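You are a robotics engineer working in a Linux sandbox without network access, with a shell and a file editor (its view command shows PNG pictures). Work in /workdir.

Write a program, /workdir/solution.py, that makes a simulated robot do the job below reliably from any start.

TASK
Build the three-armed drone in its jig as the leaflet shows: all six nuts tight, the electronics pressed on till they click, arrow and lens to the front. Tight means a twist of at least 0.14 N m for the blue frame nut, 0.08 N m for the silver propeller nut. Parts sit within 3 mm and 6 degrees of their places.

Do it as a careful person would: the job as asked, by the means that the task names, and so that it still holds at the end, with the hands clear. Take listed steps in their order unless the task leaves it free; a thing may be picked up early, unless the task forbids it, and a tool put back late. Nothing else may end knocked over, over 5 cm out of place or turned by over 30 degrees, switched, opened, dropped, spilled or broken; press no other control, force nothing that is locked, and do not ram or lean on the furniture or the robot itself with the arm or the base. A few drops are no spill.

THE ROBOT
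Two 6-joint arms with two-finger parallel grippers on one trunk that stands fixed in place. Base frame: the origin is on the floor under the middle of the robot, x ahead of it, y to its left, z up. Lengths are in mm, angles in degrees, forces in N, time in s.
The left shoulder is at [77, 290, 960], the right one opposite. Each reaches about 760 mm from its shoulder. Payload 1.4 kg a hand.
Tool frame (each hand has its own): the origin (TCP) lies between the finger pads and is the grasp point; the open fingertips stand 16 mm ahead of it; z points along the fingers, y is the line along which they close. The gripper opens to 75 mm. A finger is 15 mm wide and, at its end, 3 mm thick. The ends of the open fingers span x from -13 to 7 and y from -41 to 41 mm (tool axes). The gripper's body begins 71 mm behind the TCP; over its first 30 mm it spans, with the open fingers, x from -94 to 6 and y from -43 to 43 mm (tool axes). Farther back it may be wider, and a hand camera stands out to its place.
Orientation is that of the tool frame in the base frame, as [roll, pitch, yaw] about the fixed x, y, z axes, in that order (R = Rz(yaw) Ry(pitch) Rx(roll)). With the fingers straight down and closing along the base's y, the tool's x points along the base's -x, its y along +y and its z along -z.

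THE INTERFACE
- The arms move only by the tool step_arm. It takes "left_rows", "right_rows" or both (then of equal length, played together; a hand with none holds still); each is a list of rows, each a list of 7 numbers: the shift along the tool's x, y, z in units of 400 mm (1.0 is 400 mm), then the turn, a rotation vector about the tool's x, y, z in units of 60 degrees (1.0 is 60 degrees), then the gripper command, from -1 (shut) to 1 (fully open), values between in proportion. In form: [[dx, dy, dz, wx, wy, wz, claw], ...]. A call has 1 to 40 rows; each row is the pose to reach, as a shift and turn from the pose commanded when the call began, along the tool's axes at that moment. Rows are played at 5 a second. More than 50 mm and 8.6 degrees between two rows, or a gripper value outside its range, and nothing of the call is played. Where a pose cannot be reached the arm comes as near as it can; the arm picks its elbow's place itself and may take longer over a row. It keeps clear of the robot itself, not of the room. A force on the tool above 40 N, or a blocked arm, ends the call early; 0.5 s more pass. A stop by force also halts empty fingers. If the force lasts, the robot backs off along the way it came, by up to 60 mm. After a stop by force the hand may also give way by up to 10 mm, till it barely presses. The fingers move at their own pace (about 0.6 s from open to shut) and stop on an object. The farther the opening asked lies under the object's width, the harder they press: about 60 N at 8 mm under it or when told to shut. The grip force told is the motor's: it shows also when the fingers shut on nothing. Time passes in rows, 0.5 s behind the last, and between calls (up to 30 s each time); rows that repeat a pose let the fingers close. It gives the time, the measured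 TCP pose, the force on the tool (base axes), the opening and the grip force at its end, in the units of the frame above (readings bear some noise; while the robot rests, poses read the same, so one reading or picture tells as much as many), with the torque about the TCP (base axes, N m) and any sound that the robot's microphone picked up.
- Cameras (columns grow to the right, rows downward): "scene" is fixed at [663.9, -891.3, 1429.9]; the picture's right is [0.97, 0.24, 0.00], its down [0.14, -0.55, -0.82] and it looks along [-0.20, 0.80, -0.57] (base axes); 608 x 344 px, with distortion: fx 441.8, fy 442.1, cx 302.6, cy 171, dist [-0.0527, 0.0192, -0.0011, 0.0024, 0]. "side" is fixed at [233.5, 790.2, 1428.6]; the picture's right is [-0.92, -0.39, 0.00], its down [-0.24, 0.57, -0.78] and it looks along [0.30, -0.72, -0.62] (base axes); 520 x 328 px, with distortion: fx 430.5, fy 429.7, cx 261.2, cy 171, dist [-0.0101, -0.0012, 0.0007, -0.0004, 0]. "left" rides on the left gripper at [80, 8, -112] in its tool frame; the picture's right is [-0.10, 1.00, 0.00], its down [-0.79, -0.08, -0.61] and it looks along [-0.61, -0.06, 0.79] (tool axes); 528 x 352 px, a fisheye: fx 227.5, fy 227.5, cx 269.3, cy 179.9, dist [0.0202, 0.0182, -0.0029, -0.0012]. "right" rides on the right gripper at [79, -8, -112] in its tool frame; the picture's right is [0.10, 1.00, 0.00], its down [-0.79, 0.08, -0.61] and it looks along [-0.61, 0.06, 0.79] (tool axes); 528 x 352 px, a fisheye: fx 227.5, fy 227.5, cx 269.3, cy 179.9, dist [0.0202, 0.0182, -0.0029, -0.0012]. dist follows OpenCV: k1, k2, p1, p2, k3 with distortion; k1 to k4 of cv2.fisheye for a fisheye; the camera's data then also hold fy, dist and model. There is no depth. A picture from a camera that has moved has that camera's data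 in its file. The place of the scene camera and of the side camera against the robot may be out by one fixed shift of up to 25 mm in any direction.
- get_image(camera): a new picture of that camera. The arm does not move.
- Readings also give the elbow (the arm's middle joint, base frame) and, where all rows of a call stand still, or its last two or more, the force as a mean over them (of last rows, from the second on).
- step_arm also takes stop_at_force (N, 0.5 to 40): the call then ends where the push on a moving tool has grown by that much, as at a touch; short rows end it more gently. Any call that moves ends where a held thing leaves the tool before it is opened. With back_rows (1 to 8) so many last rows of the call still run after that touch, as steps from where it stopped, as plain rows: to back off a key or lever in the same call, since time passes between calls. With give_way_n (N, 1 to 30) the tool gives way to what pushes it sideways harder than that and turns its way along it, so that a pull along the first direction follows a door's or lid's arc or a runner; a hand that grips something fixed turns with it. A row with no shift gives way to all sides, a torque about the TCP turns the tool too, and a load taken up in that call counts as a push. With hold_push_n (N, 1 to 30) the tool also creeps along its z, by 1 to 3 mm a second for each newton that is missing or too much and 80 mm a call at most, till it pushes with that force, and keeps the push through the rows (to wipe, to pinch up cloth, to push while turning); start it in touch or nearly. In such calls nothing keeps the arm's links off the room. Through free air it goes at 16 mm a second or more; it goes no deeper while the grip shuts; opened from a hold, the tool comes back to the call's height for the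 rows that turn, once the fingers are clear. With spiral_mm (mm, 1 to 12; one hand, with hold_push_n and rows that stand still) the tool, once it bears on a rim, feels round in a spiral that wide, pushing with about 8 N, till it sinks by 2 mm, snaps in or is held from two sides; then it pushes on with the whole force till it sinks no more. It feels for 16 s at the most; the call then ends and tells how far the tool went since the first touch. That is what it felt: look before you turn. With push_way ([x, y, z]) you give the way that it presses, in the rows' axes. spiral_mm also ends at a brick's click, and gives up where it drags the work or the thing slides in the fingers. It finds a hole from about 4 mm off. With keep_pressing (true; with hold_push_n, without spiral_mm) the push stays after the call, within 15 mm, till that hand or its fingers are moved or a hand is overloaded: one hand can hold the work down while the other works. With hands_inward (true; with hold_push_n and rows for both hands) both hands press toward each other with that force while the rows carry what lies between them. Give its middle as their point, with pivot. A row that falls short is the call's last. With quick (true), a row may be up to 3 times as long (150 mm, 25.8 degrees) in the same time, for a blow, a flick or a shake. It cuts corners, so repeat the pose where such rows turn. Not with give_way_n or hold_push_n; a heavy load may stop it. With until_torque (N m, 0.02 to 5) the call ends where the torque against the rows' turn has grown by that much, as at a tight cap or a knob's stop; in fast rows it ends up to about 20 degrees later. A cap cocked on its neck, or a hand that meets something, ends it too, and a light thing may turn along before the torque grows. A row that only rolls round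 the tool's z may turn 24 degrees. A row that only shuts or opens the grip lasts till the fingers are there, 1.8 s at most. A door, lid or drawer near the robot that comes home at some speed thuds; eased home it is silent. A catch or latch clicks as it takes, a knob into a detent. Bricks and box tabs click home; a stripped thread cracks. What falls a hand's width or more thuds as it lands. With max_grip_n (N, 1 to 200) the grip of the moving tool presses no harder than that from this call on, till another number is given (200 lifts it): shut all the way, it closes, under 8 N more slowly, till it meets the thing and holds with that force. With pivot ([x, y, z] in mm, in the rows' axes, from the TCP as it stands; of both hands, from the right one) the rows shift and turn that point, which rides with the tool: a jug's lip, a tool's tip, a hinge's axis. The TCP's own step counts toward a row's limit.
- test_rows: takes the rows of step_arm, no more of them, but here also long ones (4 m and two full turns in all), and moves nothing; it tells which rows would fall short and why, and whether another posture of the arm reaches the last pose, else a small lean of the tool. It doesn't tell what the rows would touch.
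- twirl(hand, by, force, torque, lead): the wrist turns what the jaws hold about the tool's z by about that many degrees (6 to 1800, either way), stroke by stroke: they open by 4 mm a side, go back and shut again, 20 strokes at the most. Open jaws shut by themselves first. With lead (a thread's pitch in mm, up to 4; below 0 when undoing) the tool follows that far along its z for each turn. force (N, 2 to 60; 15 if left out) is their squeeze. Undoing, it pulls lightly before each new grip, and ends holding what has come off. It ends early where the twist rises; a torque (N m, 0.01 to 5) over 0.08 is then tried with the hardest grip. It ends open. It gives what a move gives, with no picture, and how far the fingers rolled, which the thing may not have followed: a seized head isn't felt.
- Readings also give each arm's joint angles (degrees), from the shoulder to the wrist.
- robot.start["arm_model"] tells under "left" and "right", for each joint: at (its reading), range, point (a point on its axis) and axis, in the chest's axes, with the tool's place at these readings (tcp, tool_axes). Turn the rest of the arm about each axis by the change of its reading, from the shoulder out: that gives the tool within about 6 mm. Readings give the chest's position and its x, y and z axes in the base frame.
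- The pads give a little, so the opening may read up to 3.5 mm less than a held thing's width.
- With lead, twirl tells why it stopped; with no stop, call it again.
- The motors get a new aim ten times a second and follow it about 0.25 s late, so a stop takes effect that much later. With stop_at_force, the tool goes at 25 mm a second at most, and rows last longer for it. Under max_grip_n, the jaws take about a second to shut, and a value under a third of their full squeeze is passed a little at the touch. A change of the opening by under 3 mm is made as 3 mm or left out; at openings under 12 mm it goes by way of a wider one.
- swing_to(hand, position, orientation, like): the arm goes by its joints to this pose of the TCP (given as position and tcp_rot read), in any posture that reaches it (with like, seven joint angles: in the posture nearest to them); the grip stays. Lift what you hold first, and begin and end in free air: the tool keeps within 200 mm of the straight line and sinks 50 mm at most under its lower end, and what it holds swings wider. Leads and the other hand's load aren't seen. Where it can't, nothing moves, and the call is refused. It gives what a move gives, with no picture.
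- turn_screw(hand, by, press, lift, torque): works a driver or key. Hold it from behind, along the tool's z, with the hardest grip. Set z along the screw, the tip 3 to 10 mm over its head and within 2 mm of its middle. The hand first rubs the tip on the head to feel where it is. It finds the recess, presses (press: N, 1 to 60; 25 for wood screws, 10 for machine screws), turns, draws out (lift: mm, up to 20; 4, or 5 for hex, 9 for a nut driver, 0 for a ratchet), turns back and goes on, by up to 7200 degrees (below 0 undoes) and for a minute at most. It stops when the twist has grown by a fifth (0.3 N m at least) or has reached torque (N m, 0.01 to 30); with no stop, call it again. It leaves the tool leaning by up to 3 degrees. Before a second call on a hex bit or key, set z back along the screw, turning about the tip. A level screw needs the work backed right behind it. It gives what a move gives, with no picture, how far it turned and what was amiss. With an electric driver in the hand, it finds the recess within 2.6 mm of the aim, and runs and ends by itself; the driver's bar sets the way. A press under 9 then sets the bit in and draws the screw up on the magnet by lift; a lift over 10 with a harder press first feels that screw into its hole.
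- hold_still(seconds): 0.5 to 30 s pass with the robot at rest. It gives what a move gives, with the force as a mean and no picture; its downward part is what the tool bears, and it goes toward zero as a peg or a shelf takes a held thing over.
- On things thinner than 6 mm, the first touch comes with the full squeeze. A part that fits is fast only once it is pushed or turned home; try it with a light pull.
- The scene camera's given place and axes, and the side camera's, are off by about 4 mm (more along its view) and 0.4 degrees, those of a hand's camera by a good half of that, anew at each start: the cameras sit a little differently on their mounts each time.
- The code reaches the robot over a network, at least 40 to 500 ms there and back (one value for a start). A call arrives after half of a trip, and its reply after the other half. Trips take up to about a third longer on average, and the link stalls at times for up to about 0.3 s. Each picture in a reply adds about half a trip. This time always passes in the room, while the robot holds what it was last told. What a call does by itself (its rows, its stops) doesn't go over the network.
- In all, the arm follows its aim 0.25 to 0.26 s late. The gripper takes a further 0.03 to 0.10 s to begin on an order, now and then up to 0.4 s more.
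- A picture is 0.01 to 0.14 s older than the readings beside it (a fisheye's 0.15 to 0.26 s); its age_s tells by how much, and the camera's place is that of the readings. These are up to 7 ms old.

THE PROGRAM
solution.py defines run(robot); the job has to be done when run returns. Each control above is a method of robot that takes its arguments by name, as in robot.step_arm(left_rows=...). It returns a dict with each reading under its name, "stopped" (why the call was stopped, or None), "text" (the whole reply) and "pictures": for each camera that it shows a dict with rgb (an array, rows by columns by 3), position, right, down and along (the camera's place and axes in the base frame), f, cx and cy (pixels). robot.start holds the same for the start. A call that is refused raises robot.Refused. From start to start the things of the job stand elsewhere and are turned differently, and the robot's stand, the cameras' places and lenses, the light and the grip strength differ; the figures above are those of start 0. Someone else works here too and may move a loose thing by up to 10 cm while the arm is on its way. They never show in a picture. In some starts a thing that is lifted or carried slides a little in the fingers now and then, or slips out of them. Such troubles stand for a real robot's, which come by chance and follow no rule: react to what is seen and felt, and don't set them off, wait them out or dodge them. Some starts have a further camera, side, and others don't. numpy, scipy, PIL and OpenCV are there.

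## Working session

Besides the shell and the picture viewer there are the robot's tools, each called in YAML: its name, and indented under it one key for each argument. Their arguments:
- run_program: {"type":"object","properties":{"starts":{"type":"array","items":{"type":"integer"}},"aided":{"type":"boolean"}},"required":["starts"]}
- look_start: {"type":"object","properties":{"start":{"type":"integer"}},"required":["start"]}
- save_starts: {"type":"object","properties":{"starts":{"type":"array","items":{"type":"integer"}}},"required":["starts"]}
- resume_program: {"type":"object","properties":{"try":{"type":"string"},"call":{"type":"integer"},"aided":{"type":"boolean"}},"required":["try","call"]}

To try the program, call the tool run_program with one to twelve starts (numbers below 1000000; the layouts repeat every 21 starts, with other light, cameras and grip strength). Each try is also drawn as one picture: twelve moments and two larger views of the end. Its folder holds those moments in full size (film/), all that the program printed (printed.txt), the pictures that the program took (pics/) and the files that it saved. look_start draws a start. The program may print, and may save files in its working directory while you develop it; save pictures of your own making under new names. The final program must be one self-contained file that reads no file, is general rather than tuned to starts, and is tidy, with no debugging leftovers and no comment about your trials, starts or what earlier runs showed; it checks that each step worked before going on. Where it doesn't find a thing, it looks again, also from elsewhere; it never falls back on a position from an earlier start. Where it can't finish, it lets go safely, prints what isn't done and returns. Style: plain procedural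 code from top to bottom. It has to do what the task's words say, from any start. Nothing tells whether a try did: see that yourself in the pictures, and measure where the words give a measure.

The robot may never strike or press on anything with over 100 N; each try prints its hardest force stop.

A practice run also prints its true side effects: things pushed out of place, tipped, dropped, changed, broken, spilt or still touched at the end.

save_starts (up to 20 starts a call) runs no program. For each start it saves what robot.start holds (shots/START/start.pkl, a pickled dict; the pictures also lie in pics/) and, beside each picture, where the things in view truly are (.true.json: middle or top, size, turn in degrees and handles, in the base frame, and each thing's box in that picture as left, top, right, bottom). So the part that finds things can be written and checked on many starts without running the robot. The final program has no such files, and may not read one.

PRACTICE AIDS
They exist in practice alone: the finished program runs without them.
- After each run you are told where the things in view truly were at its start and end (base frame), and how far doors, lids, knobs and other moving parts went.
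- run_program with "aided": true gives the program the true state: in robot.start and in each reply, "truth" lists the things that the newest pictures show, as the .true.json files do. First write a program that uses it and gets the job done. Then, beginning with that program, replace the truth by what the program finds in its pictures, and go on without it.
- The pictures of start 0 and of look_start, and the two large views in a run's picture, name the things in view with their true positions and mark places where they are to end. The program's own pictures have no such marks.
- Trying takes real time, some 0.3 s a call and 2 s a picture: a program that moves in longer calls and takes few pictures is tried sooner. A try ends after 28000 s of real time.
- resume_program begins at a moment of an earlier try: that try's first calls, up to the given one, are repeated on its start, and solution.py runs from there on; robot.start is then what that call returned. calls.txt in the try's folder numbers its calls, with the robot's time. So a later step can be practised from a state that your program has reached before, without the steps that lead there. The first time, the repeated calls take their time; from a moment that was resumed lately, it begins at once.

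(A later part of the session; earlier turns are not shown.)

View /workdir/runs/058_start200/film.png

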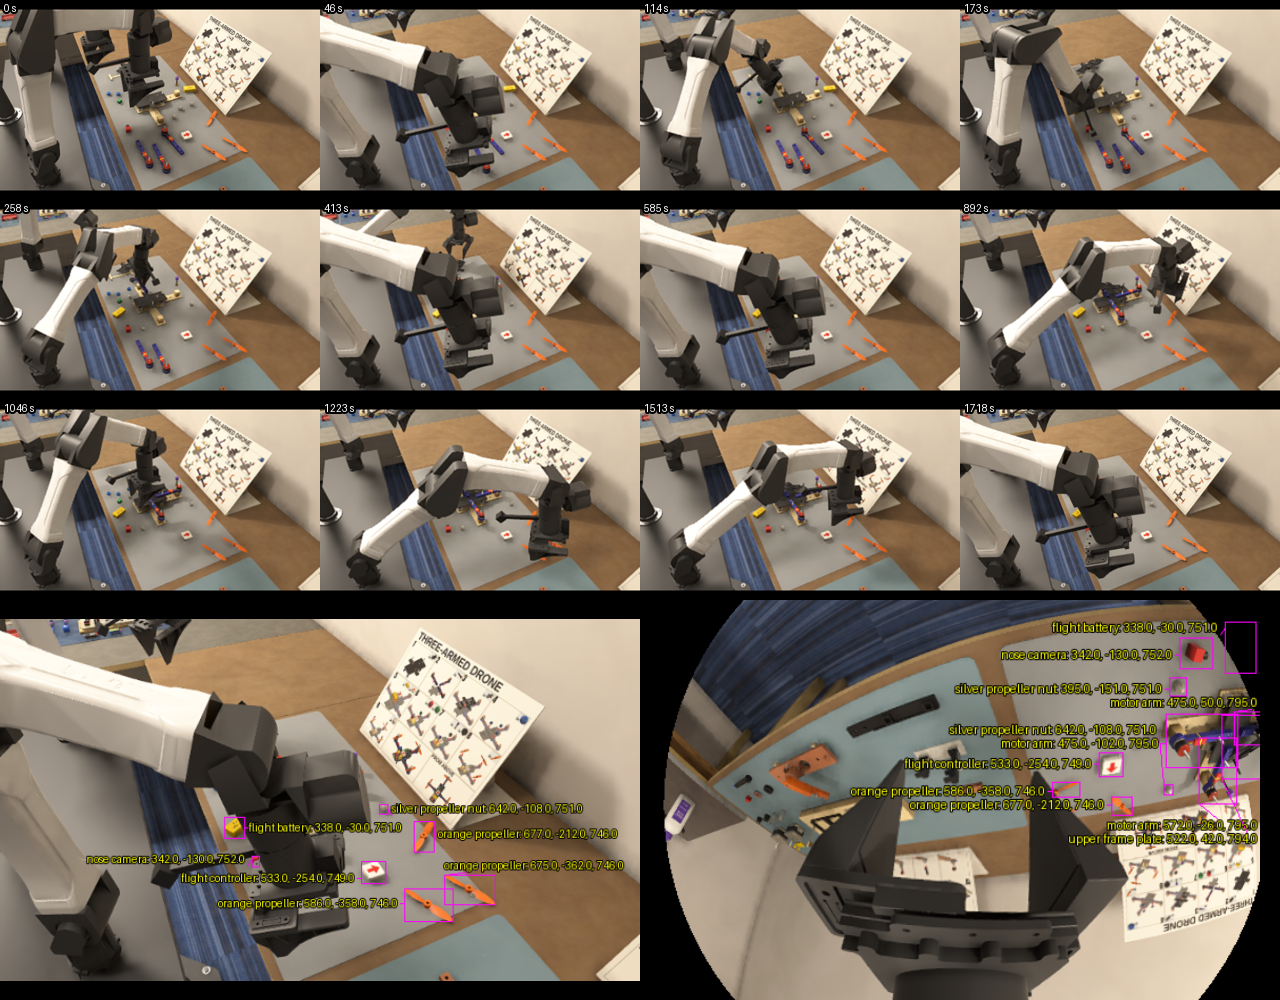

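View /workdir/runs/058_start204/film.png

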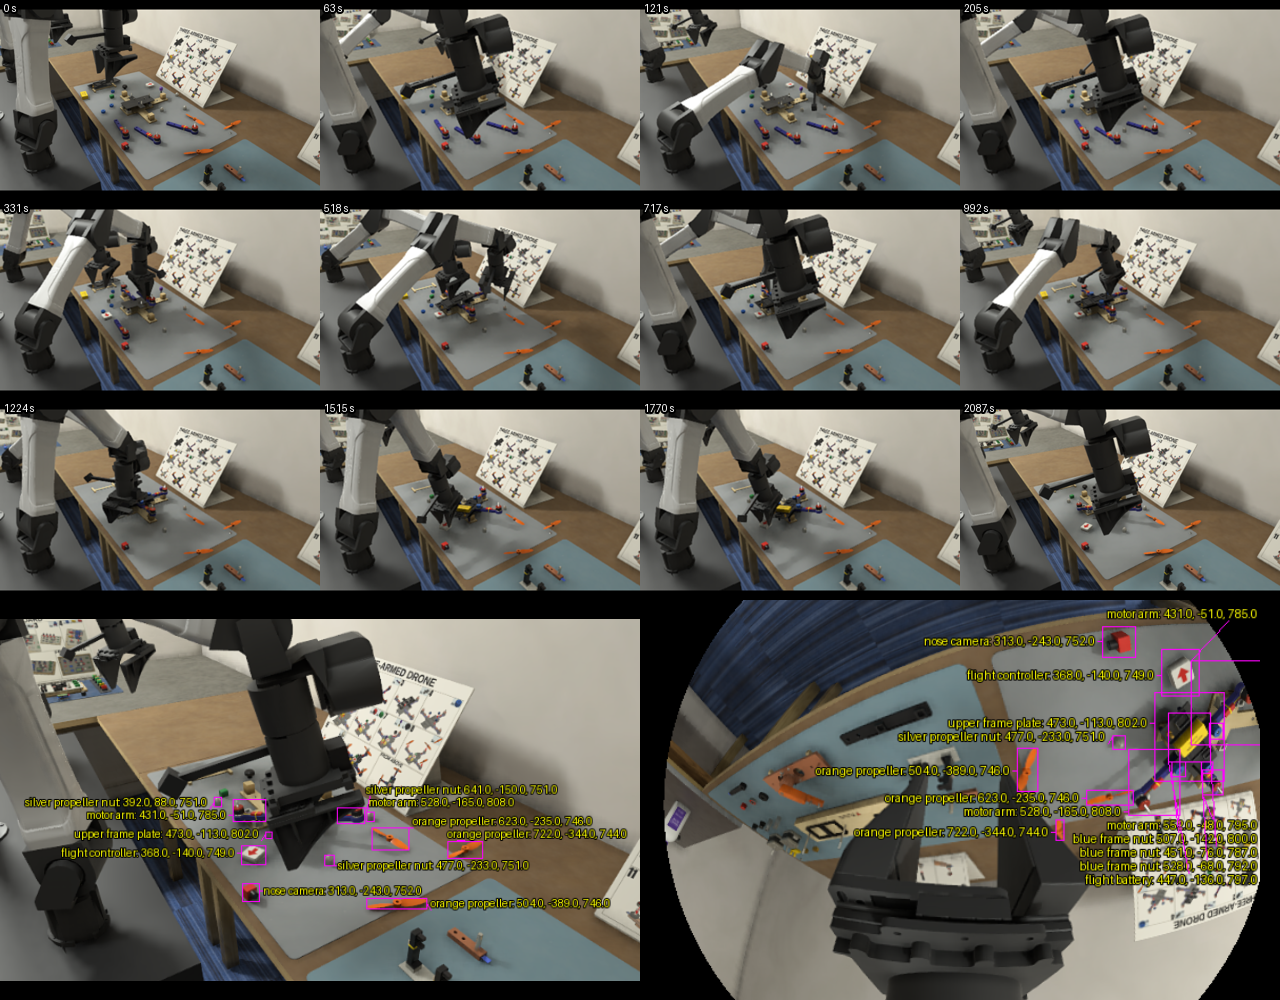

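View /workdir/runs/058_start206/film.png

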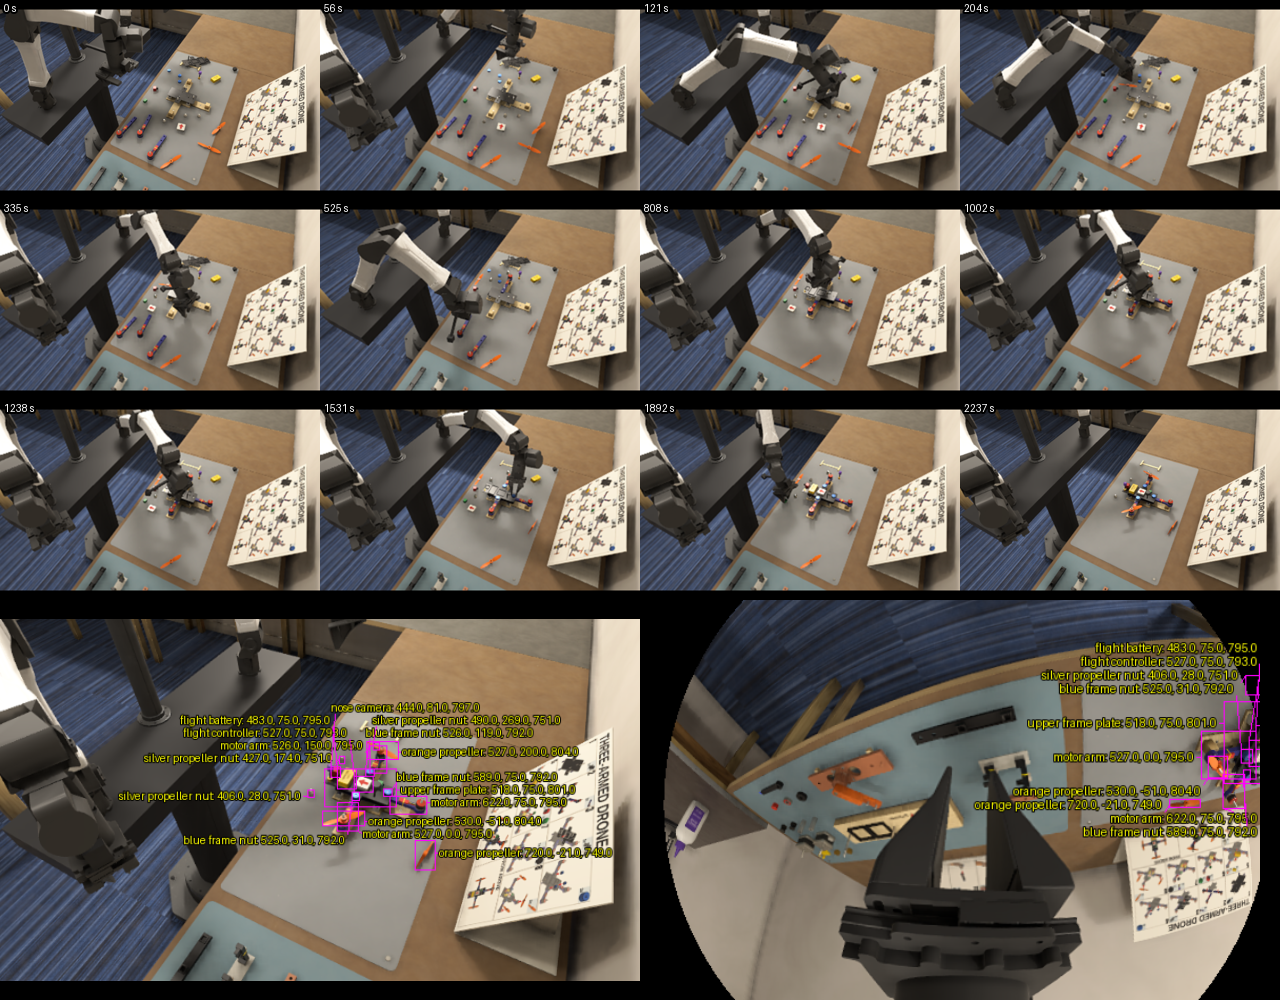

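```bash
cd /workdir && cat src/k_build.py
```

```text
# ---------------------------------------------------------------- the leaflet's steps
# A seat: the kind of part, which earlier seat's part bears it (0 is the lower plate) and its place and heading there,
# how high over that the part rests until it is pressed or turned home, and how much higher it first meets the seat.
# For an arm also how far it is set askew on its pin, since tightening the nuts drags it the other way.
# For a nut also the seat of the part under it, how high it is pinched, the light and the firm squeeze, and the twist to reach.

TIGHT = [0.3, 0.3, 0.4, 0.3, 0.3, 0.3]


def seat_for(kind, on, place, yaw=0, rest=0.0, entry=0.0, play=TIGHT, clicks=False, **more):
    return dict(kind=kind, on=on, place=place, yaw=yaw, rest=rest, entry=entry, play=play, clicks=clicks, **more)


def leaflet(base):
    seats = [
        *[seat_for("arm", 0, (*stud, 30.7), yaw, entry=24, play=TIGHT[:5] + [2], skew=skew)
          for stud, yaw, skew in zip(STUDS, (90, -90, 0), (0.8, -1.5, 0.8))],
        seat_for("plate", 0, (0, 0, 40), entry=14.5, play=[0.4, 0.4, 1.5, 0.5, 10, 0.5]),
        *[seat_for("frame nut", 0, (*stud, 42.5), rest=5.5, entry=6.3, play=[0.3, 0.3, 10, 1, 1, 1], over=4, pinch=9.5, squeeze=(28, 200), twist=0.24) for stud in STUDS],
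        *[seat_for(kind, 4, (*POCKETS[kind][:2], 3), rest=1.5, entry=4, clicks=True) for kind in ("battery", "controller", "camera", "receiver")],
        seat_for("antenna", 4, (-78, -21, 6.5), rest=2, entry=7, clicks=True),
        seat_for("GPS", 4, (38, -19, 27.7), rest=1.2, entry=6.7, clicks=True),
        *[seat_for("propeller", on, (82, 0, 26.3), 90, entry=19, play=[0.4, 0.4, 0.5, 1, 1, 360], fall=9) for on in (1, 2, 3)],
        *[seat_for("propeller nut", on, (82, 0, 34.3), rest=5, entry=5, play=[0.3, 0.3, 10, 1, 1, 1], over=13 + on, pinch=6.5, squeeze=(22, 40), twist=0.17) for on in (1, 2, 3)]]
    for seat in seats:
        seat.update(base=dict(at=goal_of(seats[seat["on"] - 1])) if seat["on"] else base, part=None, done=False, tries=0, no_click=0)
    return [dict(base["seat"], kind=base["kind"], part=base, done=True, clicks=False)] + seats


def pick(job, part, way):
    """Picks a part up as a carry says."""
    say("PLAN", part["kind"], way[3], way[0], way[4][2, 3] > 760, way[1]["name"], way[4][:2, 3])  #DBG
    job["target"] = part
    take(job, way[3], part, *way[1:3])


def restage(job, part, way):
    pick(job, part, way)
    job["lost"].append(part["at"][:3, 3])
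    put_down(job, *way[3:])
    job["target"] = None
    if part["kind"] == ROLLED:
        job.update(roll_axis=way[4][:3, 1], rolls=job["rolls"] + (lean(way[4]) > 45))


def move_away(job, parts, place):
    """Takes the first of some parts for which there is a way to a spot far from a place. Tells whether there was one."""
    for part in parts:
        way = best_stage(job, part, last_seat(job, part["kind"]), place)[0]
        if way:
            restage(job, part, way)
            return True
    return False


def neighbours(job, part, at, within):
    """The other loose parts that come near to a part at a pose, the nearest first."""
    body = KDTree(carry(at, skin(SHAPES[part["kind"]]))[:, :2])
    others = [p for p in job["parts"] if p["state"] == "loose" and p is not part]
    far = np.array([body.query(carry(p["at"], skin(SHAPES[p["kind"]]))[:, :2])[0].min() for p in others])
    return [others[k] for k in np.argsort(far) if far[k] < within]


def free_up(job, part):
    """If a part is hard to pick up, moves a neighbour that bars the way, or combs or drags the part. Tells whether it did."""
    kind, at, rating = part["kind"], part["at"], access(job, part)
    if rating > -22:
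        return False
    near = neighbours(job, part, at, 160)
    alone = best_way(kind, at, [at], obstacles(job, part, *near), False)
    if alone and alone[0] > rating + 8:
        worst = min(near, key=lambda p: room_rating(kind, alone[1], at, carry(p["at"], skin(SHAPES[p["kind"]])), 12))
        if move_away(job, [worst], at[:3, 3]):
            return True
    force, (hand, tools) = 0.7, best_comb(job, part, max(rating + 6, -42)) if kind == "propeller" else (None, None)
    if kind == "propeller" and not hand and rating < -42 and reach_to(at[:3, 3]) > 650 and job["drags"] < 8:
        hand, tools = best_drag(job, part)
        force, job["drags"] = 2.5 if hand else force, job["drags"] + 1
    if not hand and (kind == "propeller" or rating < -30):
        hand, tools = best_comb(job, part, rating + 6)
    if hand:
        comb(job, hand, part, tools, force)
    return hand is not None or rating < -30 and kind != "propeller" and move_away(job, neighbours(job, part, at, 100), at[:3, 3])


def clear_stage(job, part, seat):
    """Takes a loose part off the place where another one would best be set down on its way. Tells whether it did."""
    way = best_stage(dict(job, parts=[p for p in job["parts"] if p["state"] != "loose"]), part, seat)[0]
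    return way is not None and move_away(job, neighbours(job, part, way[4], 60), way[4][:3, 3])


def set_up(job, part):
    """Rights a tipped part, or takes a step toward that. Tells whether it did."""
    way = best_way(part["kind"], part["at"], upright_goals(job, part, 3), obstacles(job, part), False, -25)
    if way is None and free_up(job, part):
        return True
    way = way or best_stage(job, part, last_seat(job, part["kind"]))[0]
    if way:
        restage(job, part, way)
    return way is not None


def bring_nearer(job):
    """Deals with one part that is tipped or would be hard to pick up when its turn has come. Tells whether there was one."""
    if any(set_up(job, part) for part in job["parts"] if part["state"] == "loose" and part["kind"] not in KIT):
        return True
    rated = [(access(by_then(job, last_seat(job, p["kind"])), p), p) for p in job["parts"] if p["state"] == "loose" and p["kind"] in KIT]
    for later, part in sorted(rated, key=lambda entry: entry[0]):
        if later < -22 or later < min(access(job, part) - 5, -2):
            say("HARD", part["kind"], later, access(job, part), part["at"][:2, 3])  #DBG
            if free_up(job, part):
                return True
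            way = best_stage(job, part, last_seat(job, part["kind"]))[0]
            if way:
                restage(job, part, way)
                return True
    return False


def make_room(job):
    """Finds all parts, and brings the awkward ones nearer while the drone is not yet in the way."""
    wanted = sum(KIT.values())
    for part in filter(doubtful, job["parts"][1:]):
        forget(job, part, part["at"][:3, 3])
    for _ in range(22):
        try:
            recover(job)
            look_again(job, lambda: len(job["parts"]) - 1 < wanted)
            wanted = len(job["parts"]) - 1
            if not bring_nearer(job):
                return
        except job["troubles"] as reason:
            print(f"Setback: {reason}.")
            say("SETBACK", reason, job["robot"].n, "" if isinstance(reason, Setback) else __import__("traceback").format_exc())  #DBG


def suspect_roll(job, seat):
    """Has a receiver that does not click rolled over: by one quarter turn, the next time by two the same way round."""
    if seat["no_click"] >= 3:
        seat["no_click"], job["rolls_due"] = 0, job["rolls"] + (2 if job["rolls"] % 3 else 1)
    for part in loose(job, "receiver"):
        if part["kind"] == "receiver" and job["rolls"] < job["rolls_due"]:
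            say("ROLL", job["rolls"], job["rolls_due"], heading(part["at"]), job["roll_axis"])  #DBG
            part.update(kind=ROLLED, at=part["at"] @ pose(turn=180 * (part["at"][:3, 1] @ job["roll_axis"] < 0) * UP))


def fetch(job, seat):
    """Picks up a part for a seat, by way of a handier place if need be. Gives the hand that holds it."""
    kind = seat["kind"]
    for staged in range(8):
        look_again(job, lambda: not loose(job, kind))
        if kind == "receiver":
            suspect_roll(job, seat)
        if any(set_up(job, part) for part in loose(job, kind) if part["kind"] != kind):
            continue
        parts = [part for part in loose(job, kind) if part["kind"] == kind]
        if not parts:
            raise Setback(f"no upright {kind} is to be seen")
        astray = [part for part in parts if np.linalg.norm(gap(part["at"], goal_of(seat))[:3]) < 25]
        ways = [(best_way(kind, part["at"], goals_of(seat), obstacles(job, part)), part) for part in astray or parts]
        way, part = max(ways, key=lambda entry: entry[0][0] if entry[0] else -np.inf)
        rating, exact = way[0] if way else -np.inf, True
        for _, candidate in ways if rating < -7 and (staged == 0 or not way) else ():
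            first, onward = best_stage(job, candidate, seat)
            if first and min(onward, first[0] + 8) - 4 > rating:
                way, part, rating, exact = first, candidate, min(onward, first[0] + 8) - 4, False
        if rating < -14 and staged < 3 and free_up(job, part) or not way and clear_stage(job, part, seat):
            continue
        if not way:
            raise Setback(f"no way to reach the {kind}")
        if exact:
            pick(job, part, way)
            if kind == "propeller":
                seat["yaw"] = heading(inverse(seat["base"]["at"]) @ way[4] @ way[2]["tool"] @ part["grip"])
            return way[3]
        restage(job, part, way)
    raise Setback(f"the {kind} cannot be brought within easy reach")


def is_seated(job, hand, seat, part, rest):
    """Looks, if need be from several places, whether a part sits on its seat, and notes where it is. None if it is not seen."""
    goal, best, views = raised(goal_of(seat), rest), (0, None), look_both(job, hand)
    starts = {"plate": [about([-7, 0, 0], turn=[0, tip, 0]) for tip in (0, -4.5, -9)],
              "propeller": [pose(turn=yaw * UP) for yaw in range(0, 180, 9)]}.get(part["kind"], [np.eye(4)])
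    slack = [1.5, 1.5, 2, 1.5, 2.5, 8 if part["kind"] == "propeller" else 2]
    for twist in (None, 50, -50, 0):
        if twist is not None:
            views = views[-1:] + [look_at(job, hand, goal[:3, 3], 200, twist)]
            sight(job, views[-1:])
        best = max([best] + [fit_part(job, part, goal @ start, views, slack) for start in starts], key=lambda entry: entry[0])
        miss = offset(part["kind"], goal if best[1] is None else best[1], goal)
        say("CHECK", part["kind"], best[0], miss)  #DBG
        truth(job, goal[:3, 3], {"frame nut": "blue", "propeller nut": "silver", "propeller": "orange"}.get(part["kind"], part["kind"]))  #DBG
        seated = np.linalg.norm(miss[:3]) < (6 if seat["done"] else 3) and np.abs(miss[3:]).max() < 4 + max(seat["play"][3:5])
        if best[0] > 0.4 and seated:
            break
    part["at"] = best[1] if best[0] > 0.4 else goal
    return seated if best[0] > 0.4 else None


def stays_on(job, hand, seat, part, rest):
    """Looks whether a part is on its seat. If not, it has to be fetched again from where it is seen, or be looked for."""
    seated = is_seated(job, hand, seat, part, rest)
    if not seated:
        part["state"] = "loose"
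        seat.update(part=None, done=False)
    if seated is None:
        forget(job, part, part["at"][:3, 3])
    return seated


def press_home(job):
    """Presses the last of the electronics, after a pop the others too, until as many clicks hold as there are of them."""
    seats = [seat for seat in job["seats"] if seat["clicks"] and seat["part"]]
    for seat in seats[-1:] * 2 + seats[-2::-1] * job["popped"]:
        if job["clicks"] < len(seats):
            if not stays_on(job, nearer_hand(goal_of(seat)[:3, 3]), seat, seat["part"], seat["rest"] / 2):
                raise Setback(f"the {seat['kind']} has come off")
            press_on_top(job, seat)
    if job["clicks"] < len(seats) and seats[-1]["kind"] == "receiver" and not job["popped"] and job["rolls"] < 6:
        seats[-1]["part"]["state"], seats[-1]["part"] = "loose", None
        raise Setback("the receiver does not click")
    job.update(unheard=job["unheard"] + max(len(seats) - job["clicks"], 0), clicks=len(seats), popped=False)


def put_on(job, seat):
    """Fetches a part, puts it on a seat and looks whether it stays there."""
    hand = fetch(job, seat)
    part, clicks = job[hand]["held"], job["clicks"]
    dump(job, "held%d" % index_of(job, seat))  #DBG
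    insert(job, hand, seat)
    let_go(job, hand)
    job["target"] = None
    if "twist" in seat:
        part["at"] = raised(goal_of(seat), seat["rest"])
    elif job["clicks"] > clicks:
        is_seated(job, hand, seat, part, 0)
    elif not stays_on(job, hand, seat, part, seat["rest"]):
        raise Setback(f"the {part['kind']} is not on its seat")
    part.update(state="fitted", seat=seat, play=seat["play"])
    seat.update(part=part, turned=0)


def screw_on(job, seat):
    """Puts a nut on its screw and tightens it; after a setback, looks first how it and the part under it stand."""
    under, hand = job["seats"][seat["over"]], nearer_hand(goal_of(seat)[:3, 3])
    if seat["part"] and (seat["turned"] < 360 or seat["tries"] > 2):
        stays_on(job, hand, seat, seat["part"], seat["rest"] * (1 if seat["turned"] < 360 else 0.5))
    if seat["tries"] > 1 and under["kind"] == "propeller":
        if seat["part"]:
            is_seated(job, hand, under, under["part"], 0)
        elif not stays_on(job, hand, under, under["part"], 0):
            raise Setback("a propeller has come off")
    if not seat["part"]:
        put_on(job, seat)
    dump(job, "rest%d" % index_of(job, seat))  #DBG
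    hand = tighten(job, seat, seat["part"])
    seat["part"]["at"] = goal_of(seat)
    if under["kind"] == "plate":
        under["part"].update(at=goal_of(under), play=TIGHT)
    else:
        is_seated(job, hand, under, under["part"], 0)
    if seat["turned"] < 5 * 360 and is_seated(job, hand, seat, seat["part"], 0) is False:
        raise Setback(f"the {seat['kind']} has not run all the way down")


def fill(job, seat):
    """Puts a part on a seat, unless one is there already, and makes it fast."""
    seat["base"] = job["seats"][seat["on"]]["part"]
    if "twist" in seat:
        screw_on(job, seat)
    elif not seat["part"]:
        put_on(job, seat)
    press_home(job)
    seat["done"] = True


def recover(job):
    """After a setback: sets down what is held, clears the hands, and has the part in question looked for anew."""
    for hand in HANDS:
        part = job[hand]["held"]
        if part:
            slide_to(job, hand, above(hand, true_pose(job, hand), 35), 5)
            put_down(job, hand, part["at"])
        elif true_pose(job, hand)[2, 3] < MAT_TOP + 100:
            back_off(job, hand, 9 * (job[hand]["opening"] == 0))
    if any(part is job["target"] for part in job["parts"]):
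        forget(job, job["target"], job["target"]["at"][:3, 3])
    job["target"] = None


def assemble(job):
    """Goes through the leaflet's steps, trying each several times, as far as it gets."""
    troubled = False
    while True:
        seat = next((seat for seat in job["seats"] if not seat["done"]), None)
        if seat is None or seat["tries"] == 15:
            return
        seat["tries"] += 1
        if seat["tries"] == 1: dump(job, "seat%d" % index_of(job, seat))  #DBG
        try:
            if troubled:
                recover(job)
            fill(job, seat)
            troubled = False
        except job["troubles"] as reason:
            print(f"Setback: {reason}.")
            say("SETBACK", reason, job["robot"].n, "" if isinstance(reason, Setback) else __import__("traceback").format_exc())  #DBG
            troubled = True


def stand_clear(job):
    """Sets down whatever is still held, and takes both hands away from the work."""
    for _ in range(3):
        try:
            recover(job)
            for hand in HANDS:
                park(job, hand)
            return
        except job["troubles"] as reason:
            print(f"Setback: {reason}.")


def run(robot):
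    robot = Timed(robot)  #DBG
    job = begin(robot)
    if not look_round(job):
        print("Not done: the jig was not found, so nothing is built.")
        return
    job["seats"] = leaflet(job["parts"][0])
    make_room(job)
    assemble(job)
    stand_clear(job)
    left = [seat["kind"] for seat in job["seats"] if not seat["done"]] + ["a click of the electronics"] * job["unheard"]
    print("Not done: " + ", ".join(left) + "." if left else "The drone is built.")
    robot.report()  #DBG
```

```bash
cd /workdir && cat src/i_handling.py
```

```text
# ---------------------------------------------------------------- taking and putting parts

LEAD_IN = np.array([0.7, 0.5, -1.0, 0.5, 0.5, 0.7])
# How a part may have turned in the fingers (tool axes), how freely it is fitted from there, and how much better it must fit.
# Only a propeller can turn about other lines than the closing one, and the silver nut shows too faintly to tell.
SLIDES = [((0, 0, 0), (0.5, 1.5, 0.5), 0.06), *[((0, y, 0), (3, 10, 2), 0.15) for y in (0, -10, 10, -20, 20)]]
OWN_SLIDES = {"propeller": SLIDES + [((x, 0, z), (10, 10, 20), 0.25) for z in (0, -12, 12, -24, 24, -36, 36) for x in (0, -12, 12)],
              "propeller nut": []}
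# Places to try round a peg, along and across the hand's heading; the cameras tell the first less well.
SEARCH = [(0, 0), (1.3, 0), (-1.3, 0), (0, 0), (2.2, 0.8), (-2.2, -0.8), (0, 1.2), (0, -1.2)]


def refit_held(job, views, part):
    """Corrects a held part's pose in the fingers, also where it has slid. Only a second view tells its distance well."""
    form, tool, axes = SHAPES[part["kind"]], views[0]["tool"], views[0]["at"][:3, :3]
    others, prior, pinch = bodies(job, near=tool[:3, 3]), tool @ part["grip"], carry(tool, [1, 0, 11])
    at, share = fit(views[:1], form, prior, [0.5, 0.5, 0.1, 1, 0.3, 0.3], others, (3, 2, 1.5), pinch, prior, axes)
    for turn, turns, gain in OWN_SLIDES.get(part["kind"], SLIDES) * in_view(job, dict(part, at=prior), views[0]):
        if share < 0.9 * part["share"]:
            start = slide(views[0], form, about(pinch, turn=tool[:3, :3] @ turn) @ prior, 11, others)
            slid, more = fit(views[:1], form, start, [1.2, 0.7, 1.2, *turns], others, (5, 4, 3, 2, 1.5), pinch, prior, tool[:3, :3])
            if more > max(share + gain, 0.35):
                at, share = slid, more
                say("    slid", gap(inverse(tool) @ at, inverse(tool) @ prior), share)  #DBG
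    part["share"] = min(max(share, 0.55), 0.95 * part["share"] + 0.05 * share)
    if len(views) > 1:
        ray, best = unit(pinch - views[0]["at"][:3, 3]), (0, at)
        views[1]["near"] = views[1]["near"][:1] + views[0]["near"]
        for shift in (0, -2, 2, -4, 4):
            trial, _ = fit(views, form, pose(shift * ray) @ at, [0.4, 0.4, 2, 0.7, 0.5, 0.5], others, (3, 2, 1.5), pinch, at, axes)
            good, count = (m[0, 0] for m in adjust([(views[1], [])], [(form, trial, [freedom(pinch, np.zeros(6))])], others, (1.5,)))
            score = good * count / (count + 15) - 0.01 * abs(shift)
            best = (score, trial) if score > best[0] else best
        say("    depth", best[0], count, (best[1] - at)[:3, 3] @ ray)  #DBG
        at = best[1] if best[0] > 0.15 else at
    part["grip"] = inverse(tool) @ at
    say("    held", gap(part["grip"], inverse(tool) @ prior), share)  #DBG


def tip_height(tool):
    return carry(tool, [[7, 0, 15], [-5, 0, 15]])[:, 2].min()


def descend(job, hand, at, height=16.0, lead=0.0, **options):
    """Comes down slowly onto a pose; with a lead, each joint turns the same way at the end, whatever its friction."""
    way = line(above(hand, at, height), at, 2.5)
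    for k, share in enumerate(lead * np.clip(1 - np.arange(len(way)) / 5, 0, 1)):
        way[k] = tool_for(hand, joints_for(hand, way[k])[0] + share * LEAD_IN)
    return move(job, hand, line(wish(job, hand), way[0], 12) + way + [at], **options)


def reach_round(job, hand, part, grasp):
    """Brings the open fingers round a part, touching the ground once for its height. Gives the last view."""
    trim, drop, foot = np.array([0, 0, -2.5]), None, carry(part["at"], SHAPES[part["kind"]]["a"])[:, 2].min()
    flat = grasp["blade"] or foot < MAT_TOP + 2.5 and lean(part["at"]) < 2.5
    ground = foot if flat and not grasp["blade"] else ground_under(job, carry(tool_on(part["at"], grasp), [7, 0, 15]))
    hover, slant = 14, 1 - tool_on(part["at"], grasp)[2, 2] ** 2
    for attempt in range(7):
        goal = tool_on(part["at"], grasp)
        clear = 0 if grasp["blade"] else tip_height(goal) - ground
        touch = not hover and flat and clear < (12 if drop is None else 2)
        descend(job, hand, pose(np.r_[trim[:2], -clear - 10] if touch else trim) @ above(hand, goal, hover), 26 if touch else 16)
        view = snap(job, hand)
        drop = ground - tip_height(view["tool"]) if touch else drop
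        if abs(drop or 0) > 7:
            raise Setback(f"the fingers stop on something beside the {part['kind']}")
        place_view(job, view, raised(view["tool"], drop or 0))
        if in_view(job, part, view):
            part["share"] = refit(job, part, [view], [2, 2, 0.1 + slant, 0.5, 0.5, 2] if flat else [3, 3, 2, 1, 1, 2], 6)
        miss = gap(above(hand, tool_on(part["at"], grasp), hover), view["tool"])[:3]
        say("  miss", miss, part["share"], drop, clear)  #DBG
        if part["share"] < 0.3:
            job["in_vain"].append(part)
            raise Setback(f"the {part['kind']} is not where it was")
        off = np.abs([miss @ np.cross(view["tool"][:3, 1], UP), miss @ view["tool"][:3, 1], miss[2] * (clear >= 2)])
        if not hover and (off < np.array([1.5 + 2.5 * slant * (not grasp["blade"]), 1.8, 1.0]) + 0.25 * attempt).all():
            return view
        trim = trim + (np.r_[0.6 * miss[:2], -drop] if touch else 0.6 * miss)
        hover *= off[1] > 4
    raise Setback(f"the fingers do not get round the {part['kind']}")


def take(job, hand, part, grasp, alike):
    """Picks a part up with a grasp, and from then on counts it as held with an alike one. A grasp that fails loses merit."""
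    arm, before, form = job[hand], part["at"], SHAPES[part["kind"]]
    park(job, other(hand))
    travel(job, hand, above(hand, tool_on(before, grasp), 45), min(grasp["width"] + 14, 75))
    view = observe(job, hand)
    share = part["share"] = refit(job, part, [view], [6, 6, 1.5, 1, 1, 5], 14)
    say("take", part["kind"], hand, grasp["name"], share, gap(part["at"], before), part["at"][:3, 3])  #DBG
    truth(job, part["at"][:3, 3])  #DBG
    if share < 0.45 or np.linalg.norm(gap(part["at"], before)[:2]) > 12:
        job["in_vain"].append(part)
        raise Setback(f"the {part['kind']} is not where it was")
    if part["kind"] in ("camera", "controller") and turned_round(job, part, view):
        job["target"] = None
        raise Setback(f"the {part['kind']} faces another way than it seemed to")
    if strike_gone(job, view):
        raise Setback(f"something near the {part['kind']} has been moved")
    stake = 3 * np.array([g["way"][0] == grasp["way"][0] and abs(g["way"][1] - grasp["way"][1]) <= 10 for g in form["grasps"]])
    form["merit"] -= stake
    seen = inverse(reach_round(job, hand, part, grasp)["tool"]) @ tool_on(part["at"], grasp)
    for force in (6, 200) if grasp["rough"] else (200,):
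        move(job, hand, [0, 0], max_grip_n=force)
    say("  width", arm["width"], gap(seen, np.eye(4)))  #DBG
    if not (0 if grasp["blade"] else 0.3 if grasp["rough"] else 0.9) * grasp["width"] - 3 < arm["width"] < grasp["width"] + 3:
        job["in_vain"] += [part] * (not grasp["rough"])
        raise Setback(f"the fingers did not close on the {part['kind']}")
    form["merit"] += stake * (not grasp["blade"])
    grip = pose(seen[:3, 3] * [1, 0, 1], turn_of(seen) * [0, 1, 0]) @ inverse(rolled_back(alike) @ alike["tool"])
    part.update(state="held", grip=grip, width=arm["width"], at=tool_on(part["at"], grasp) @ grip)
    arm["held"] = part
    slide_to(job, hand, above(hand, true_pose(job, hand), 20), 5)
    if not grasp["rough"]:
        refit_held(job, [snap(job, hand)], part)


def let_go(job, hand):
    arm, part = job[hand], job[hand]["held"]
    part.update(state="loose", at=true_pose(job, hand) @ part["grip"])
    arm["held"] = None
    back_off(job, hand, 9 if arm["width"] > 1.5 else 22)


def back_off(job, hand, wider=9):
    """Stops bearing on anything, opens the fingers a little and raises them."""
    at, opening = true_pose(job, hand), min(job[hand]["width"] + wider, 75)
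    move(job, hand, [at, at, opening, opening], max_grip_n=200)
    slide_to(job, hand, above(hand, at, 35), 5)


def put_down(job, hand, stage):
    """Sets the held part down on the mat, and notes that it has to be found anew."""
    part = job[hand]["held"]
    at = stage @ inverse(part["grip"])
    park(job, other(hand))
    travel(job, hand, above(hand, at, 16))
    descend(job, hand, raised(at, -9 if job[hand]["width"] > 1.5 else -4), 20)
    say("  put down", gap(true_pose(job, hand), at), job[hand]["force"])  #DBG
    let_go(job, hand)
    forget(job, part, stage[:3, 3])


def comb(job, hand, part, tools, force):
    """Draws the tips of shut fingers, bearing down with a force, along a way that moves a part."""
    say("COMB", part["kind"], hand, carry(inverse(part["at"]), carry(tools[0], [1, 0, 15])), lean(tools[0] @ pose(turn=[0, 180, 0])))  #DBG
    park(job, other(hand))
    travel(job, hand, above(hand, tools[0], 45), 0)
    descend(job, hand, above(hand, tools[0], 22), 14)
    view, before = observe(job, hand), part["at"]
    if refit(job, part, [view], [6, 6, 0.3, 0.7, 0.7, 5], 14) > 0.3 and np.linalg.norm(gap(part["at"], before)[:2]) < 12:
        tools = pose((gap(part["at"], before) + gap(true_pose(job, hand), view["tool"]))[:3] * [1, 1, 0]) @ tools
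        descend(job, hand, raised(tools[0], -5), 26)
        say("  comb down", gap(true_pose(job, hand), tools[0]), gap(part["at"], before))  #DBG
        snap(job, hand)  #DBG
        move(job, hand, [pushed(hand, tool, carry(tool, [1, 0, 15]), -force * UP) for tool in (tools[0], tools[0], *tools)])
        say("  combed", gap(true_pose(job, hand), tools[-1]), job[hand]["force"])  #DBG
        snap(job, hand)  #DBG
    back_off(job, hand, 0)
    forget(job, part, part["at"][:3, 3])


def look_both(job, hand, both=True):
    """Pictures of a hand's camera and, if asked, of the other one, fitted to the jig, the drone and what the hand holds."""
    views, part = [snap(job, name) for name in (hand, other(hand))[:1 + both]], job[hand]["held"]
    if sight(job, views)[0] < 0.45 and sight(job, views, True).max() < 0.3:
        raise Setback("the drone does not look as it should")
    if part:
        refit_held(job, views, part)
    say("    drone", gap(inverse(job["jig"]) @ job["parts"][0]["at"], np.eye(4)))  #DBG
    return views


def misfit(job, hand, seat, slant=np.eye(4), anew=True):
    """Shift and turn that would bring the held part onto its seat, as the cameras show both, and the part's place."""
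    part = job[hand]["held"]
    at = (look_both(job, hand, "twist" not in seat)[0] if anew else observe(job, hand))["tool"] @ part["grip"]
    miss = offset(part["kind"], at, slant @ raised(goal_of(seat), seat["rest"]))
    say("  misfit", job["robot"].n, miss, "F", job[hand]["force"], "lag", gap(job[hand]["read"], job[hand]["aim"])[:3], "at", carry(inverse(job["jig"]), at[:3, 3]))  #DBG
    return miss, at[:3, 3]


def line_up(job, hand, seat, slant=np.eye(4)):
    """Holds the part right over its seat, with the other hand watching unless it is a nut. Gives the wish that would seat it."""
    height, part = seat["entry"] + 4.5, job[hand]["held"]
    at = raised(slant @ goal_of(seat) @ inverse(part["grip"]), seat["rest"] + height - 2.5)
    travel(job, hand, above(hand, at, 22))
    watch = None if "twist" in seat else best_watch(job, hand, part, raised(at, -2), height)
    if watch is not None:
        travel(job, other(hand), watch, 75)
        say("  watch", watch[:3, 3], gap(true_pose(job, other(hand)), watch))  #DBG
    for gain in (1.0, 0.7, 0.5):
        descend(job, hand, at, 20, 1)
        miss, place = misfit(job, hand, seat, slant)
        miss[2] += height
        at = about(place, gain * miss[:3], gain * miss[3:]) @ wish(job, hand)
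        if np.linalg.norm(miss[:2]) < 1.5 and np.abs(miss[2:]).max() < 1.5:
            break
    return raised(at, -height)


def onto_peg(job, hand, seat):
    """Lowers the held part onto its peg, hop by hop where it stays on the tip. Gives the last misfit."""
    home, entry, entered = line_up(job, hand, seat), seat["entry"], False
    across = unit(home[:3, 1] * [1, 1, 0])
    for along, aside in SEARCH:
        if not entered:
            descend(job, hand, raised(home, entry - 4.5), 25, 1)
            miss, place = misfit(job, hand, seat)
        if entered or miss[2] > 2.2 - entry:
            if entered:
                slide_to(job, hand, raised(home, 12), 2.5)
            slide_to(job, hand, raised(home, -3.5), 2.5, 1)
            miss, place = misfit(job, hand, seat)
            entered = miss[2] > 12 - entry
        if is_down(seat, miss):
            if "skew" in seat:
                slide_to(job, hand, about(place, turn=(np.clip(miss[5], -1.5, 1.5) + seat["skew"]) * UP) @ wish(job, hand), rest=1)
            break
        shift = miss[:3] * [1, 1, 0] + (along * np.cross(across, UP) + aside * across) * (not entered)
        home = about(place, 0.7 * shift, 0.7 * miss[3:] * UP) @ home
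    return miss


def onto_thread(job, hand, seat):
    """Rests a nut on its screw beside the hole, to learn how high it is held, and feels for the hole. Tells whether it sank."""
    home, part, entry = line_up(job, hand, seat), job[hand]["held"], seat["entry"]
    across = unit(home[:3, 1] * [1, 1, 0])
    beside = np.array([pose(side * across) @ raised(home, entry - 5) for side in (4.5, -4.5)])
    descend(job, hand, beside[room(beside, obstacles(job), part["width"], part["width"])[0].argmax()], 20, 1)
    error = np.clip(misfit(job, hand, seat, anew=False)[0][2] + entry, -4, 4)
    say("  TIP", error)  #DBG
    truth(job, goal_of(seat)[:3, 3], "nut")  #DBG
    home, part["grip"] = raised(home, -error), pose(error * UP @ home[:3, :3]) @ part["grip"]
    for span in (7, 8, 8):
        descend(job, hand, raised(home, -2.5), 20, 1)
        miss, place = misfit(job, hand, seat, anew=False)
        if miss[2] < -entry / 2:
            at = pose(miss[:3] * [1, 1, 0]) @ pushed(hand, true_pose(job, hand), place, -3 * UP)
            move(job, hand, [pose(span * np.sin(a) * np.cross(across, UP) + 0.6 * span * np.sin(8 * a) * across) @ at
                             for a in np.linspace(0, 2 * np.pi, 33)])
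            slide_to(job, hand, raised(true_pose(job, hand), -5), 2.5, 1)
            say("  WIGGLE")  #DBG
            miss = misfit(job, hand, seat, anew=False)[0]
        truth(job, goal_of(seat)[:3, 3], "nut")  #DBG
        if miss[2] > -entry / 2 and np.linalg.norm(miss[:2]) < 6.5:
            return True
        home = pose(0.3 * miss[:3] * [1, 1, 0]) @ home
    return False


def into_pocket(job, hand, seat, choice):
    """Dips a corner of the held part into its pocket, pushes it into the pocket's corner and levels it. Gives the misfit."""
    part, goal, (a, b), ways = job[hand]["held"], raised(goal_of(seat), seat["rest"]), POCKETS[seat["kind"]][2:], []
    points = obstacles(job)
    for x, y in itertools.product((1, -1), repeat=2):
        corner, way, turn = carry(goal, [x * a, y * b, 0]), goal[:3, :3] @ [x, y, 0], goal[:3, :3] @ np.degrees([-y / b, x / a, 0])
        tool = raised(about(corner, -1.7 * way, turn) @ goal @ inverse(part["grip"]), seat["entry"] - 2)
        free = min(*room(tool[None], points, part["width"], part["width"])[0], 5) + reach_rating(hand, tool, 25, 3)
        ways.append((free, corner, way, turn))
    _, corner, way, turn = sorted(ways, key=lambda entry: -entry[0])[choice % 3]
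    say("  corner", [round(w[0], 1) for w in ways], way)  #DBG
    descend(job, hand, raised(line_up(job, hand, seat, about(corner, -1.7 * way, turn)), seat["entry"] - 5), 25, 1)
    at, shares = true_pose(job, hand), [*np.linspace(0, 1, 8), 1]
    move(job, hand, [pushed(hand, at, corner, 2.2 * share * way - 1.2 * UP) for share in shares])
    at = true_pose(job, hand)
    move(job, hand, [pushed(hand, about(corner, turn=-share * turn) @ at, corner, (2 - 1.5 * share) * way - (1 + 3 * share) * UP)
                     for share in shares])
    return misfit(job, hand, seat)[0]


def is_down(seat, miss):
    return miss[2] > -seat.get("fall", min(3.5, 0.5 * seat["entry"])) and np.linalg.norm(miss[:2]) < 3


def insert(job, hand, seat):
    """Brings the held part down on its seat, and presses it home if it has to click."""
    clicks = job["clicks"]
    for attempt in range(5 if seat["kind"] in POCKETS else 2):
        if "twist" in seat:
            if onto_thread(job, hand, seat):
                return
            continue
        miss = into_pocket(job, hand, seat, attempt) if seat["kind"] in POCKETS else onto_peg(job, hand, seat)
        if seat["clicks"] and job["clicks"] == clicks and (is_down(seat, miss) or np.linalg.norm(miss[:2]) < 1.2):
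            press(job, hand, seat, 23)
            miss = miss if job["clicks"] > clicks else misfit(job, hand, seat)[0]
        if job["clicks"] > clicks or is_down(seat, miss):
            return
    raise Setback(f"the {seat['kind']} does not go onto its seat")


# ---------------------------------------------------------------- pressing parts home

def on_nose(seat):
    return seat["place"][0] < -55


def best_hold(job, hand, beside):
    """The pose in which a hand best holds a motor, clear of the other hand at a pose, and that motor's place; or None."""
    points, motors = obstacles(job), [carry(seat["part"]["at"], [82, 0, 18]) for seat in job["seats"] if seat["kind"] == "arm"]
    tools = np.array([pinch_at(motor, bearing(hand, motor) + yaw, pitch)
                      for motor in motors for yaw in range(-105, 106, 15) for pitch in (*range(-10, 51, 10), 54, 58)])
    free = np.minimum(apart(hand, tools, beside[None]), apart(hand, raised(tools, 40), beside[None]))
    rating = reach_rating(hand, tools, 15, 8) + np.where(free > 20, np.minimum(free, 50) / 5, -np.inf) + 5 * -tools[:, 2, 2]
    for k in np.argsort(-rating)[:np.isfinite(rating).sum()]:
        if room(np.array([above(hand, tools[k], height) for height in (0, 15, 30)]), points, 27, 40)[0].min() > 1.5:
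            say("  hold", hand, k * len(motors) // len(tools), free[k], rating[k])  #DBG
            return tools[k], motors[k * len(motors) // len(tools)]
    return None


def hold_down(job, hand):
    """Takes hold of a motor and bears on it, so that a push on the nose does not tip the drone. Tells whether it does."""
    tool, motor = best_hold(job, hand, true_pose(job, other(hand))) or (None, None)
    if tool is None or not route(job, hand, above(hand, tool, 40), 40):
        return False
    travel(job, hand, above(hand, tool, 40), 40)
    descend(job, hand, raised(tool, -2), 30)
    move(job, hand, [0, 0], max_grip_n=200)
    if not 18 < job[hand]["width"] < 28:
        back_off(job, hand, 25)
        return False
    at = true_pose(job, hand)
    move(job, hand, [pushed(hand, at, motor, -force * UP) for force in (2, 4, 6, 8, 8)])
    state(job, hand, "  holding")  #DBG
    return True


def press(job, hand, seat, most):
    """Pushes down on a seat, harder and harder up to a force, until there is a click. Tells whether it could.

    On the nose the other hand holds the drone down; where it cannot, the tall antenna is pushed aslant, toward the jig's posts.
    """
    point, way, held = goal_of(seat)[:3, 3], -UP, on_nose(seat) and hold_down(job, other(hand))
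    at, force, played, clicks = true_pose(job, hand), 2, True, job["clicks"]
    if on_nose(seat) and not held:
        if seat["kind"] != "antenna":
            return False
        point, way = carry(at, [1, 0, 12]), 0.35 * job["jig"][:3, 0] - UP
    while played and force < most and job["clicks"] == clicks:
        played = move(job, hand, [pushed(hand, at, point, (force + more) * way) for more in (1, 2, 3, 3)])
        force += 3
        say("  press", force, gap(true_pose(job, hand), at), job[hand]["force"])  #DBG
    move(job, hand, [pushed(hand, at, point, less * way) for less in (*range(force * played, 2, -3), 2, 2)])
    say("  unloaded", gap(true_pose(job, hand), at), job[hand]["force"])  #DBG
    seat["no_click"] += job["clicks"] == clicks
    if held:
        back_off(job, other(hand))
    return True


def give(hand, tool, point):
    """How far the command has to lead a hand to press with 20 N. The robot takes a long lead for a blocked arm."""
    return np.linalg.norm(gap(pushed(hand, tool, point, -20 * UP), tool)[:3])


def press_on_top(job, seat):
    """Presses a part that rests on its seat with the tips of shut fingers; on the nose, so that the other hand can hold."""
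    part, ways = seat["part"], []
    top, points = carry(part["at"], [0, 0, SHAPES[part["kind"]]["a"][:, 2].max()]), obstacles(job, part)
    for hand in HANDS:
        tools = np.array([tool_at(top, bearing(hand, top) + yaw, pitch) @ pose([-1 - 6 * np.tanh(pitch / 8), 0, -15])
                          for yaw in range(-105, 106, 15) for pitch in range(0, 51, 10)])
        tools = tools[(reach_rating(hand, tools, 30, 8) > -np.inf) & (room(tools, points, 0, 0)[0] > 1)]
        rating = reach_rating(hand, tools, 30, 8) + np.minimum(room(tools, points, 0, 0)[0], 5) + 10 * -tools[:, 2, 2]
        ways += [(value - max(give(hand, tool, top) - 110, 0), hand, tool) for value, tool in zip(rating, tools)]
    ways.sort(key=lambda entry: -entry[0])
    hand, tool = next(((hand, tool) for _, hand, tool in ways if not on_nose(seat) or best_hold(job, other(hand), tool)), (None, None))
    if hand is None:
        raise Setback(f"no way to press the {part['kind']}")
    say("TOP PRESS", hand)  #DBG
    park(job, other(hand))
    travel(job, hand, above(hand, tool, 30), 0)
    descend(job, hand, raised(tool, 8), 20, 1)
    miss = gap(tool, observe(job, hand)["tool"])[:3] * [1, 1, 0]
    descend(job, hand, pose(miss - 5 * UP) @ tool, 28, 1)
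    if not press(job, hand, seat, 30):
        raise Setback("the drone could not be held down")
    slide_to(job, hand, above(hand, true_pose(job, hand), 35), 5)


# ---------------------------------------------------------------- tightening nuts

def best_stroke(job, part, place):
    """The hand and the tool poses, 5 degrees apart, of the longest clockwise stroke round a nut, well clear of farther things."""
    level = [dict(p, at=goal_of(p["seat"])) if p["kind"] == "plate" and "seat" in p else p for p in job["parts"] if p is not part]
    points, best = obstacles(dict(job, parts=level)), (-np.inf, None, None)
    points = points[np.linalg.norm(points - place, axis=1) < 220]
    farther = points[np.linalg.norm(points - place, axis=1) > 40]
    for hand, pitch in itertools.product(HANDS, range(0, 56, 5)):
        tools = np.array([pinch_at(place + part["seat"]["pinch"] * UP, bearing(hand, place) + yaw, pitch) for yaw in range(150, -151, -5)])
        tools, clear = tools @ pose([1.5, 0, 0]), np.zeros(len(tools))
        usable = np.minimum(ease(hand, tools), ease(hand, raised(tools, 12)) + 4) > 10
        usable[usable] = np.min(room(tools[usable], points, 15, 27), 0) > 1.5
        clear[usable] = room(tools[usable], farther, 15, 27)[0]
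        for least in (1.5, 3.5, 5.5):
            for first, last in np.flatnonzero(np.diff(np.r_[0, clear > least, 0])).reshape(-1, 2):
                count = min(last - first, 39)
                first, worth = np.clip(11, first, last - count), count - pitch / 5 + 4 * least
                if count > 5 and worth > best[0]:
                    best = (worth, hand, tools[first:first + count])
    return best[1:]


def paced(hand, tools):
    """Poses along a way (its first left out) between which no joint turns faster than the hand can follow."""
    q, pace = joints_for(hand, tools)[0], [5, 5, 6, 7, 8, 20] / (1 + np.array([0, 1, 1, 1, 0, 0]) * (180 - lean(tools[0])) / 40)
    effort = np.r_[0, np.cumsum((np.abs(np.diff(q, axis=0)) / pace).max(1))]
    return [tool_for(hand, [np.interp(share, effort, joint) for joint in q.T]) for share in np.linspace(0, effort[-1], int(effort[-1]) + 2)[1:]]


def round_nut(job, seat, part):
    """Brings open fingers round a nut. Gives the hand, its stroke, and a shift that makes up for the arm's lag."""
    place = goal_of(seat)[:3, 3]
    hand, stroke = best_stroke(job, part, place)
    if hand is None:
        raise Setback(f"no room to turn the {part['kind']}")
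    say("stroke", hand, len(stroke) * 5, lean(stroke[0] @ pose(turn=[0, 180, 0])))  #DBG
    park(job, other(hand))
    travel(job, hand, above(hand, stroke[0], 30), 27)
    descend(job, hand, raised(stroke[0], -1), 25)
    view = observe(job, hand)
    trim = np.r_[gap(stroke[0], true_pose(job, hand))[:2], max(2 - (180 - lean(stroke[0])) / 6, -2)]
    say("  at nut", gap(view["tool"], stroke[0]), trim)  #DBG
    stroke = pose(goal_of(seat)[:3, 3] - place - gap(view["tool"], true_pose(job, hand))[:3]) @ stroke
    descend(job, hand, pose(trim) @ stroke[0], 10)
    return hand, stroke, trim


def tighten(job, seat, part):
    """Runs a nut down in a light grip, and slowly in a firm one at the end, until it twice stands against the twist asked for."""
    hand, stroke, trim = round_nut(job, seat, part)
    arm, k, twist, firm, slow = job[hand], min(len(stroke) - 1, 10), np.inf, 0, 4 * (seat["turned"] > 0)
    move(job, hand, paced(hand, pose(trim) @ stroke[:k + 1]), quick=True)
    twists = []  #DBG
    for _ in range(130):
        if k >= len(stroke) - 2 or twist >= seat["twist"]:
            move(job, hand, [27, *paced(hand, pose(trim) @ stroke[k::-1]), 27], quick=True)
            say("  back", gap(stroke[0], true_pose(job, hand))[:3], trim)  #DBG
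            trim, k = np.clip(trim + 0.4 * gap(stroke[0], true_pose(job, hand))[:3], -3, [3, 3, 4]), 0
        way = pose(trim) @ stroke[k:]
        if slow:
            played = move(job, hand, [0, *paced(hand, way[:2]), *paced(hand, way[1:3])], max_grip_n=seat["squeeze"][1])
        else:
            played = move(job, hand, [0] + paced(hand, way), quick=True, max_grip_n=seat["squeeze"][0], until_torque=0.09)
        steps = max(np.argmin([np.linalg.norm(gap(at, wish(job, hand))[3:]) for at in way]), 1)
        seat["turned"], k, twist = seat["turned"] + 5 * steps * (arm["width"] > 10), k + steps, arm["torque"][2]
        firm = (firm + (twist >= seat["twist"])) * (slow > 0)
        slow = 2 if not played or twist >= seat["twist"] / 2 else max(slow - 1, 0)
        twists.append(twist)  #DBG
        say("  stroke", seat["turned"], k, "w", arm["width"], "T", arm["torque"], "F", arm["force"], gap(true_pose(job, hand), stroke[k]), slow)  #DBG
        if arm["width"] < 10:
            raise Setback(f"the fingers lost the {part['kind']}")
        if firm == 2 or seat["turned"] > 14 * 360:
            break
    if firm < 2:
        raise Setback(f"the {part['kind']} does not get tight")
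    say("TIGHT", seat["turned"], "free %.2f" % np.median(twists[:-4] or [0]), np.array(twists[-5:]))  #DBG
    back_off(job, hand)
    return hand
```

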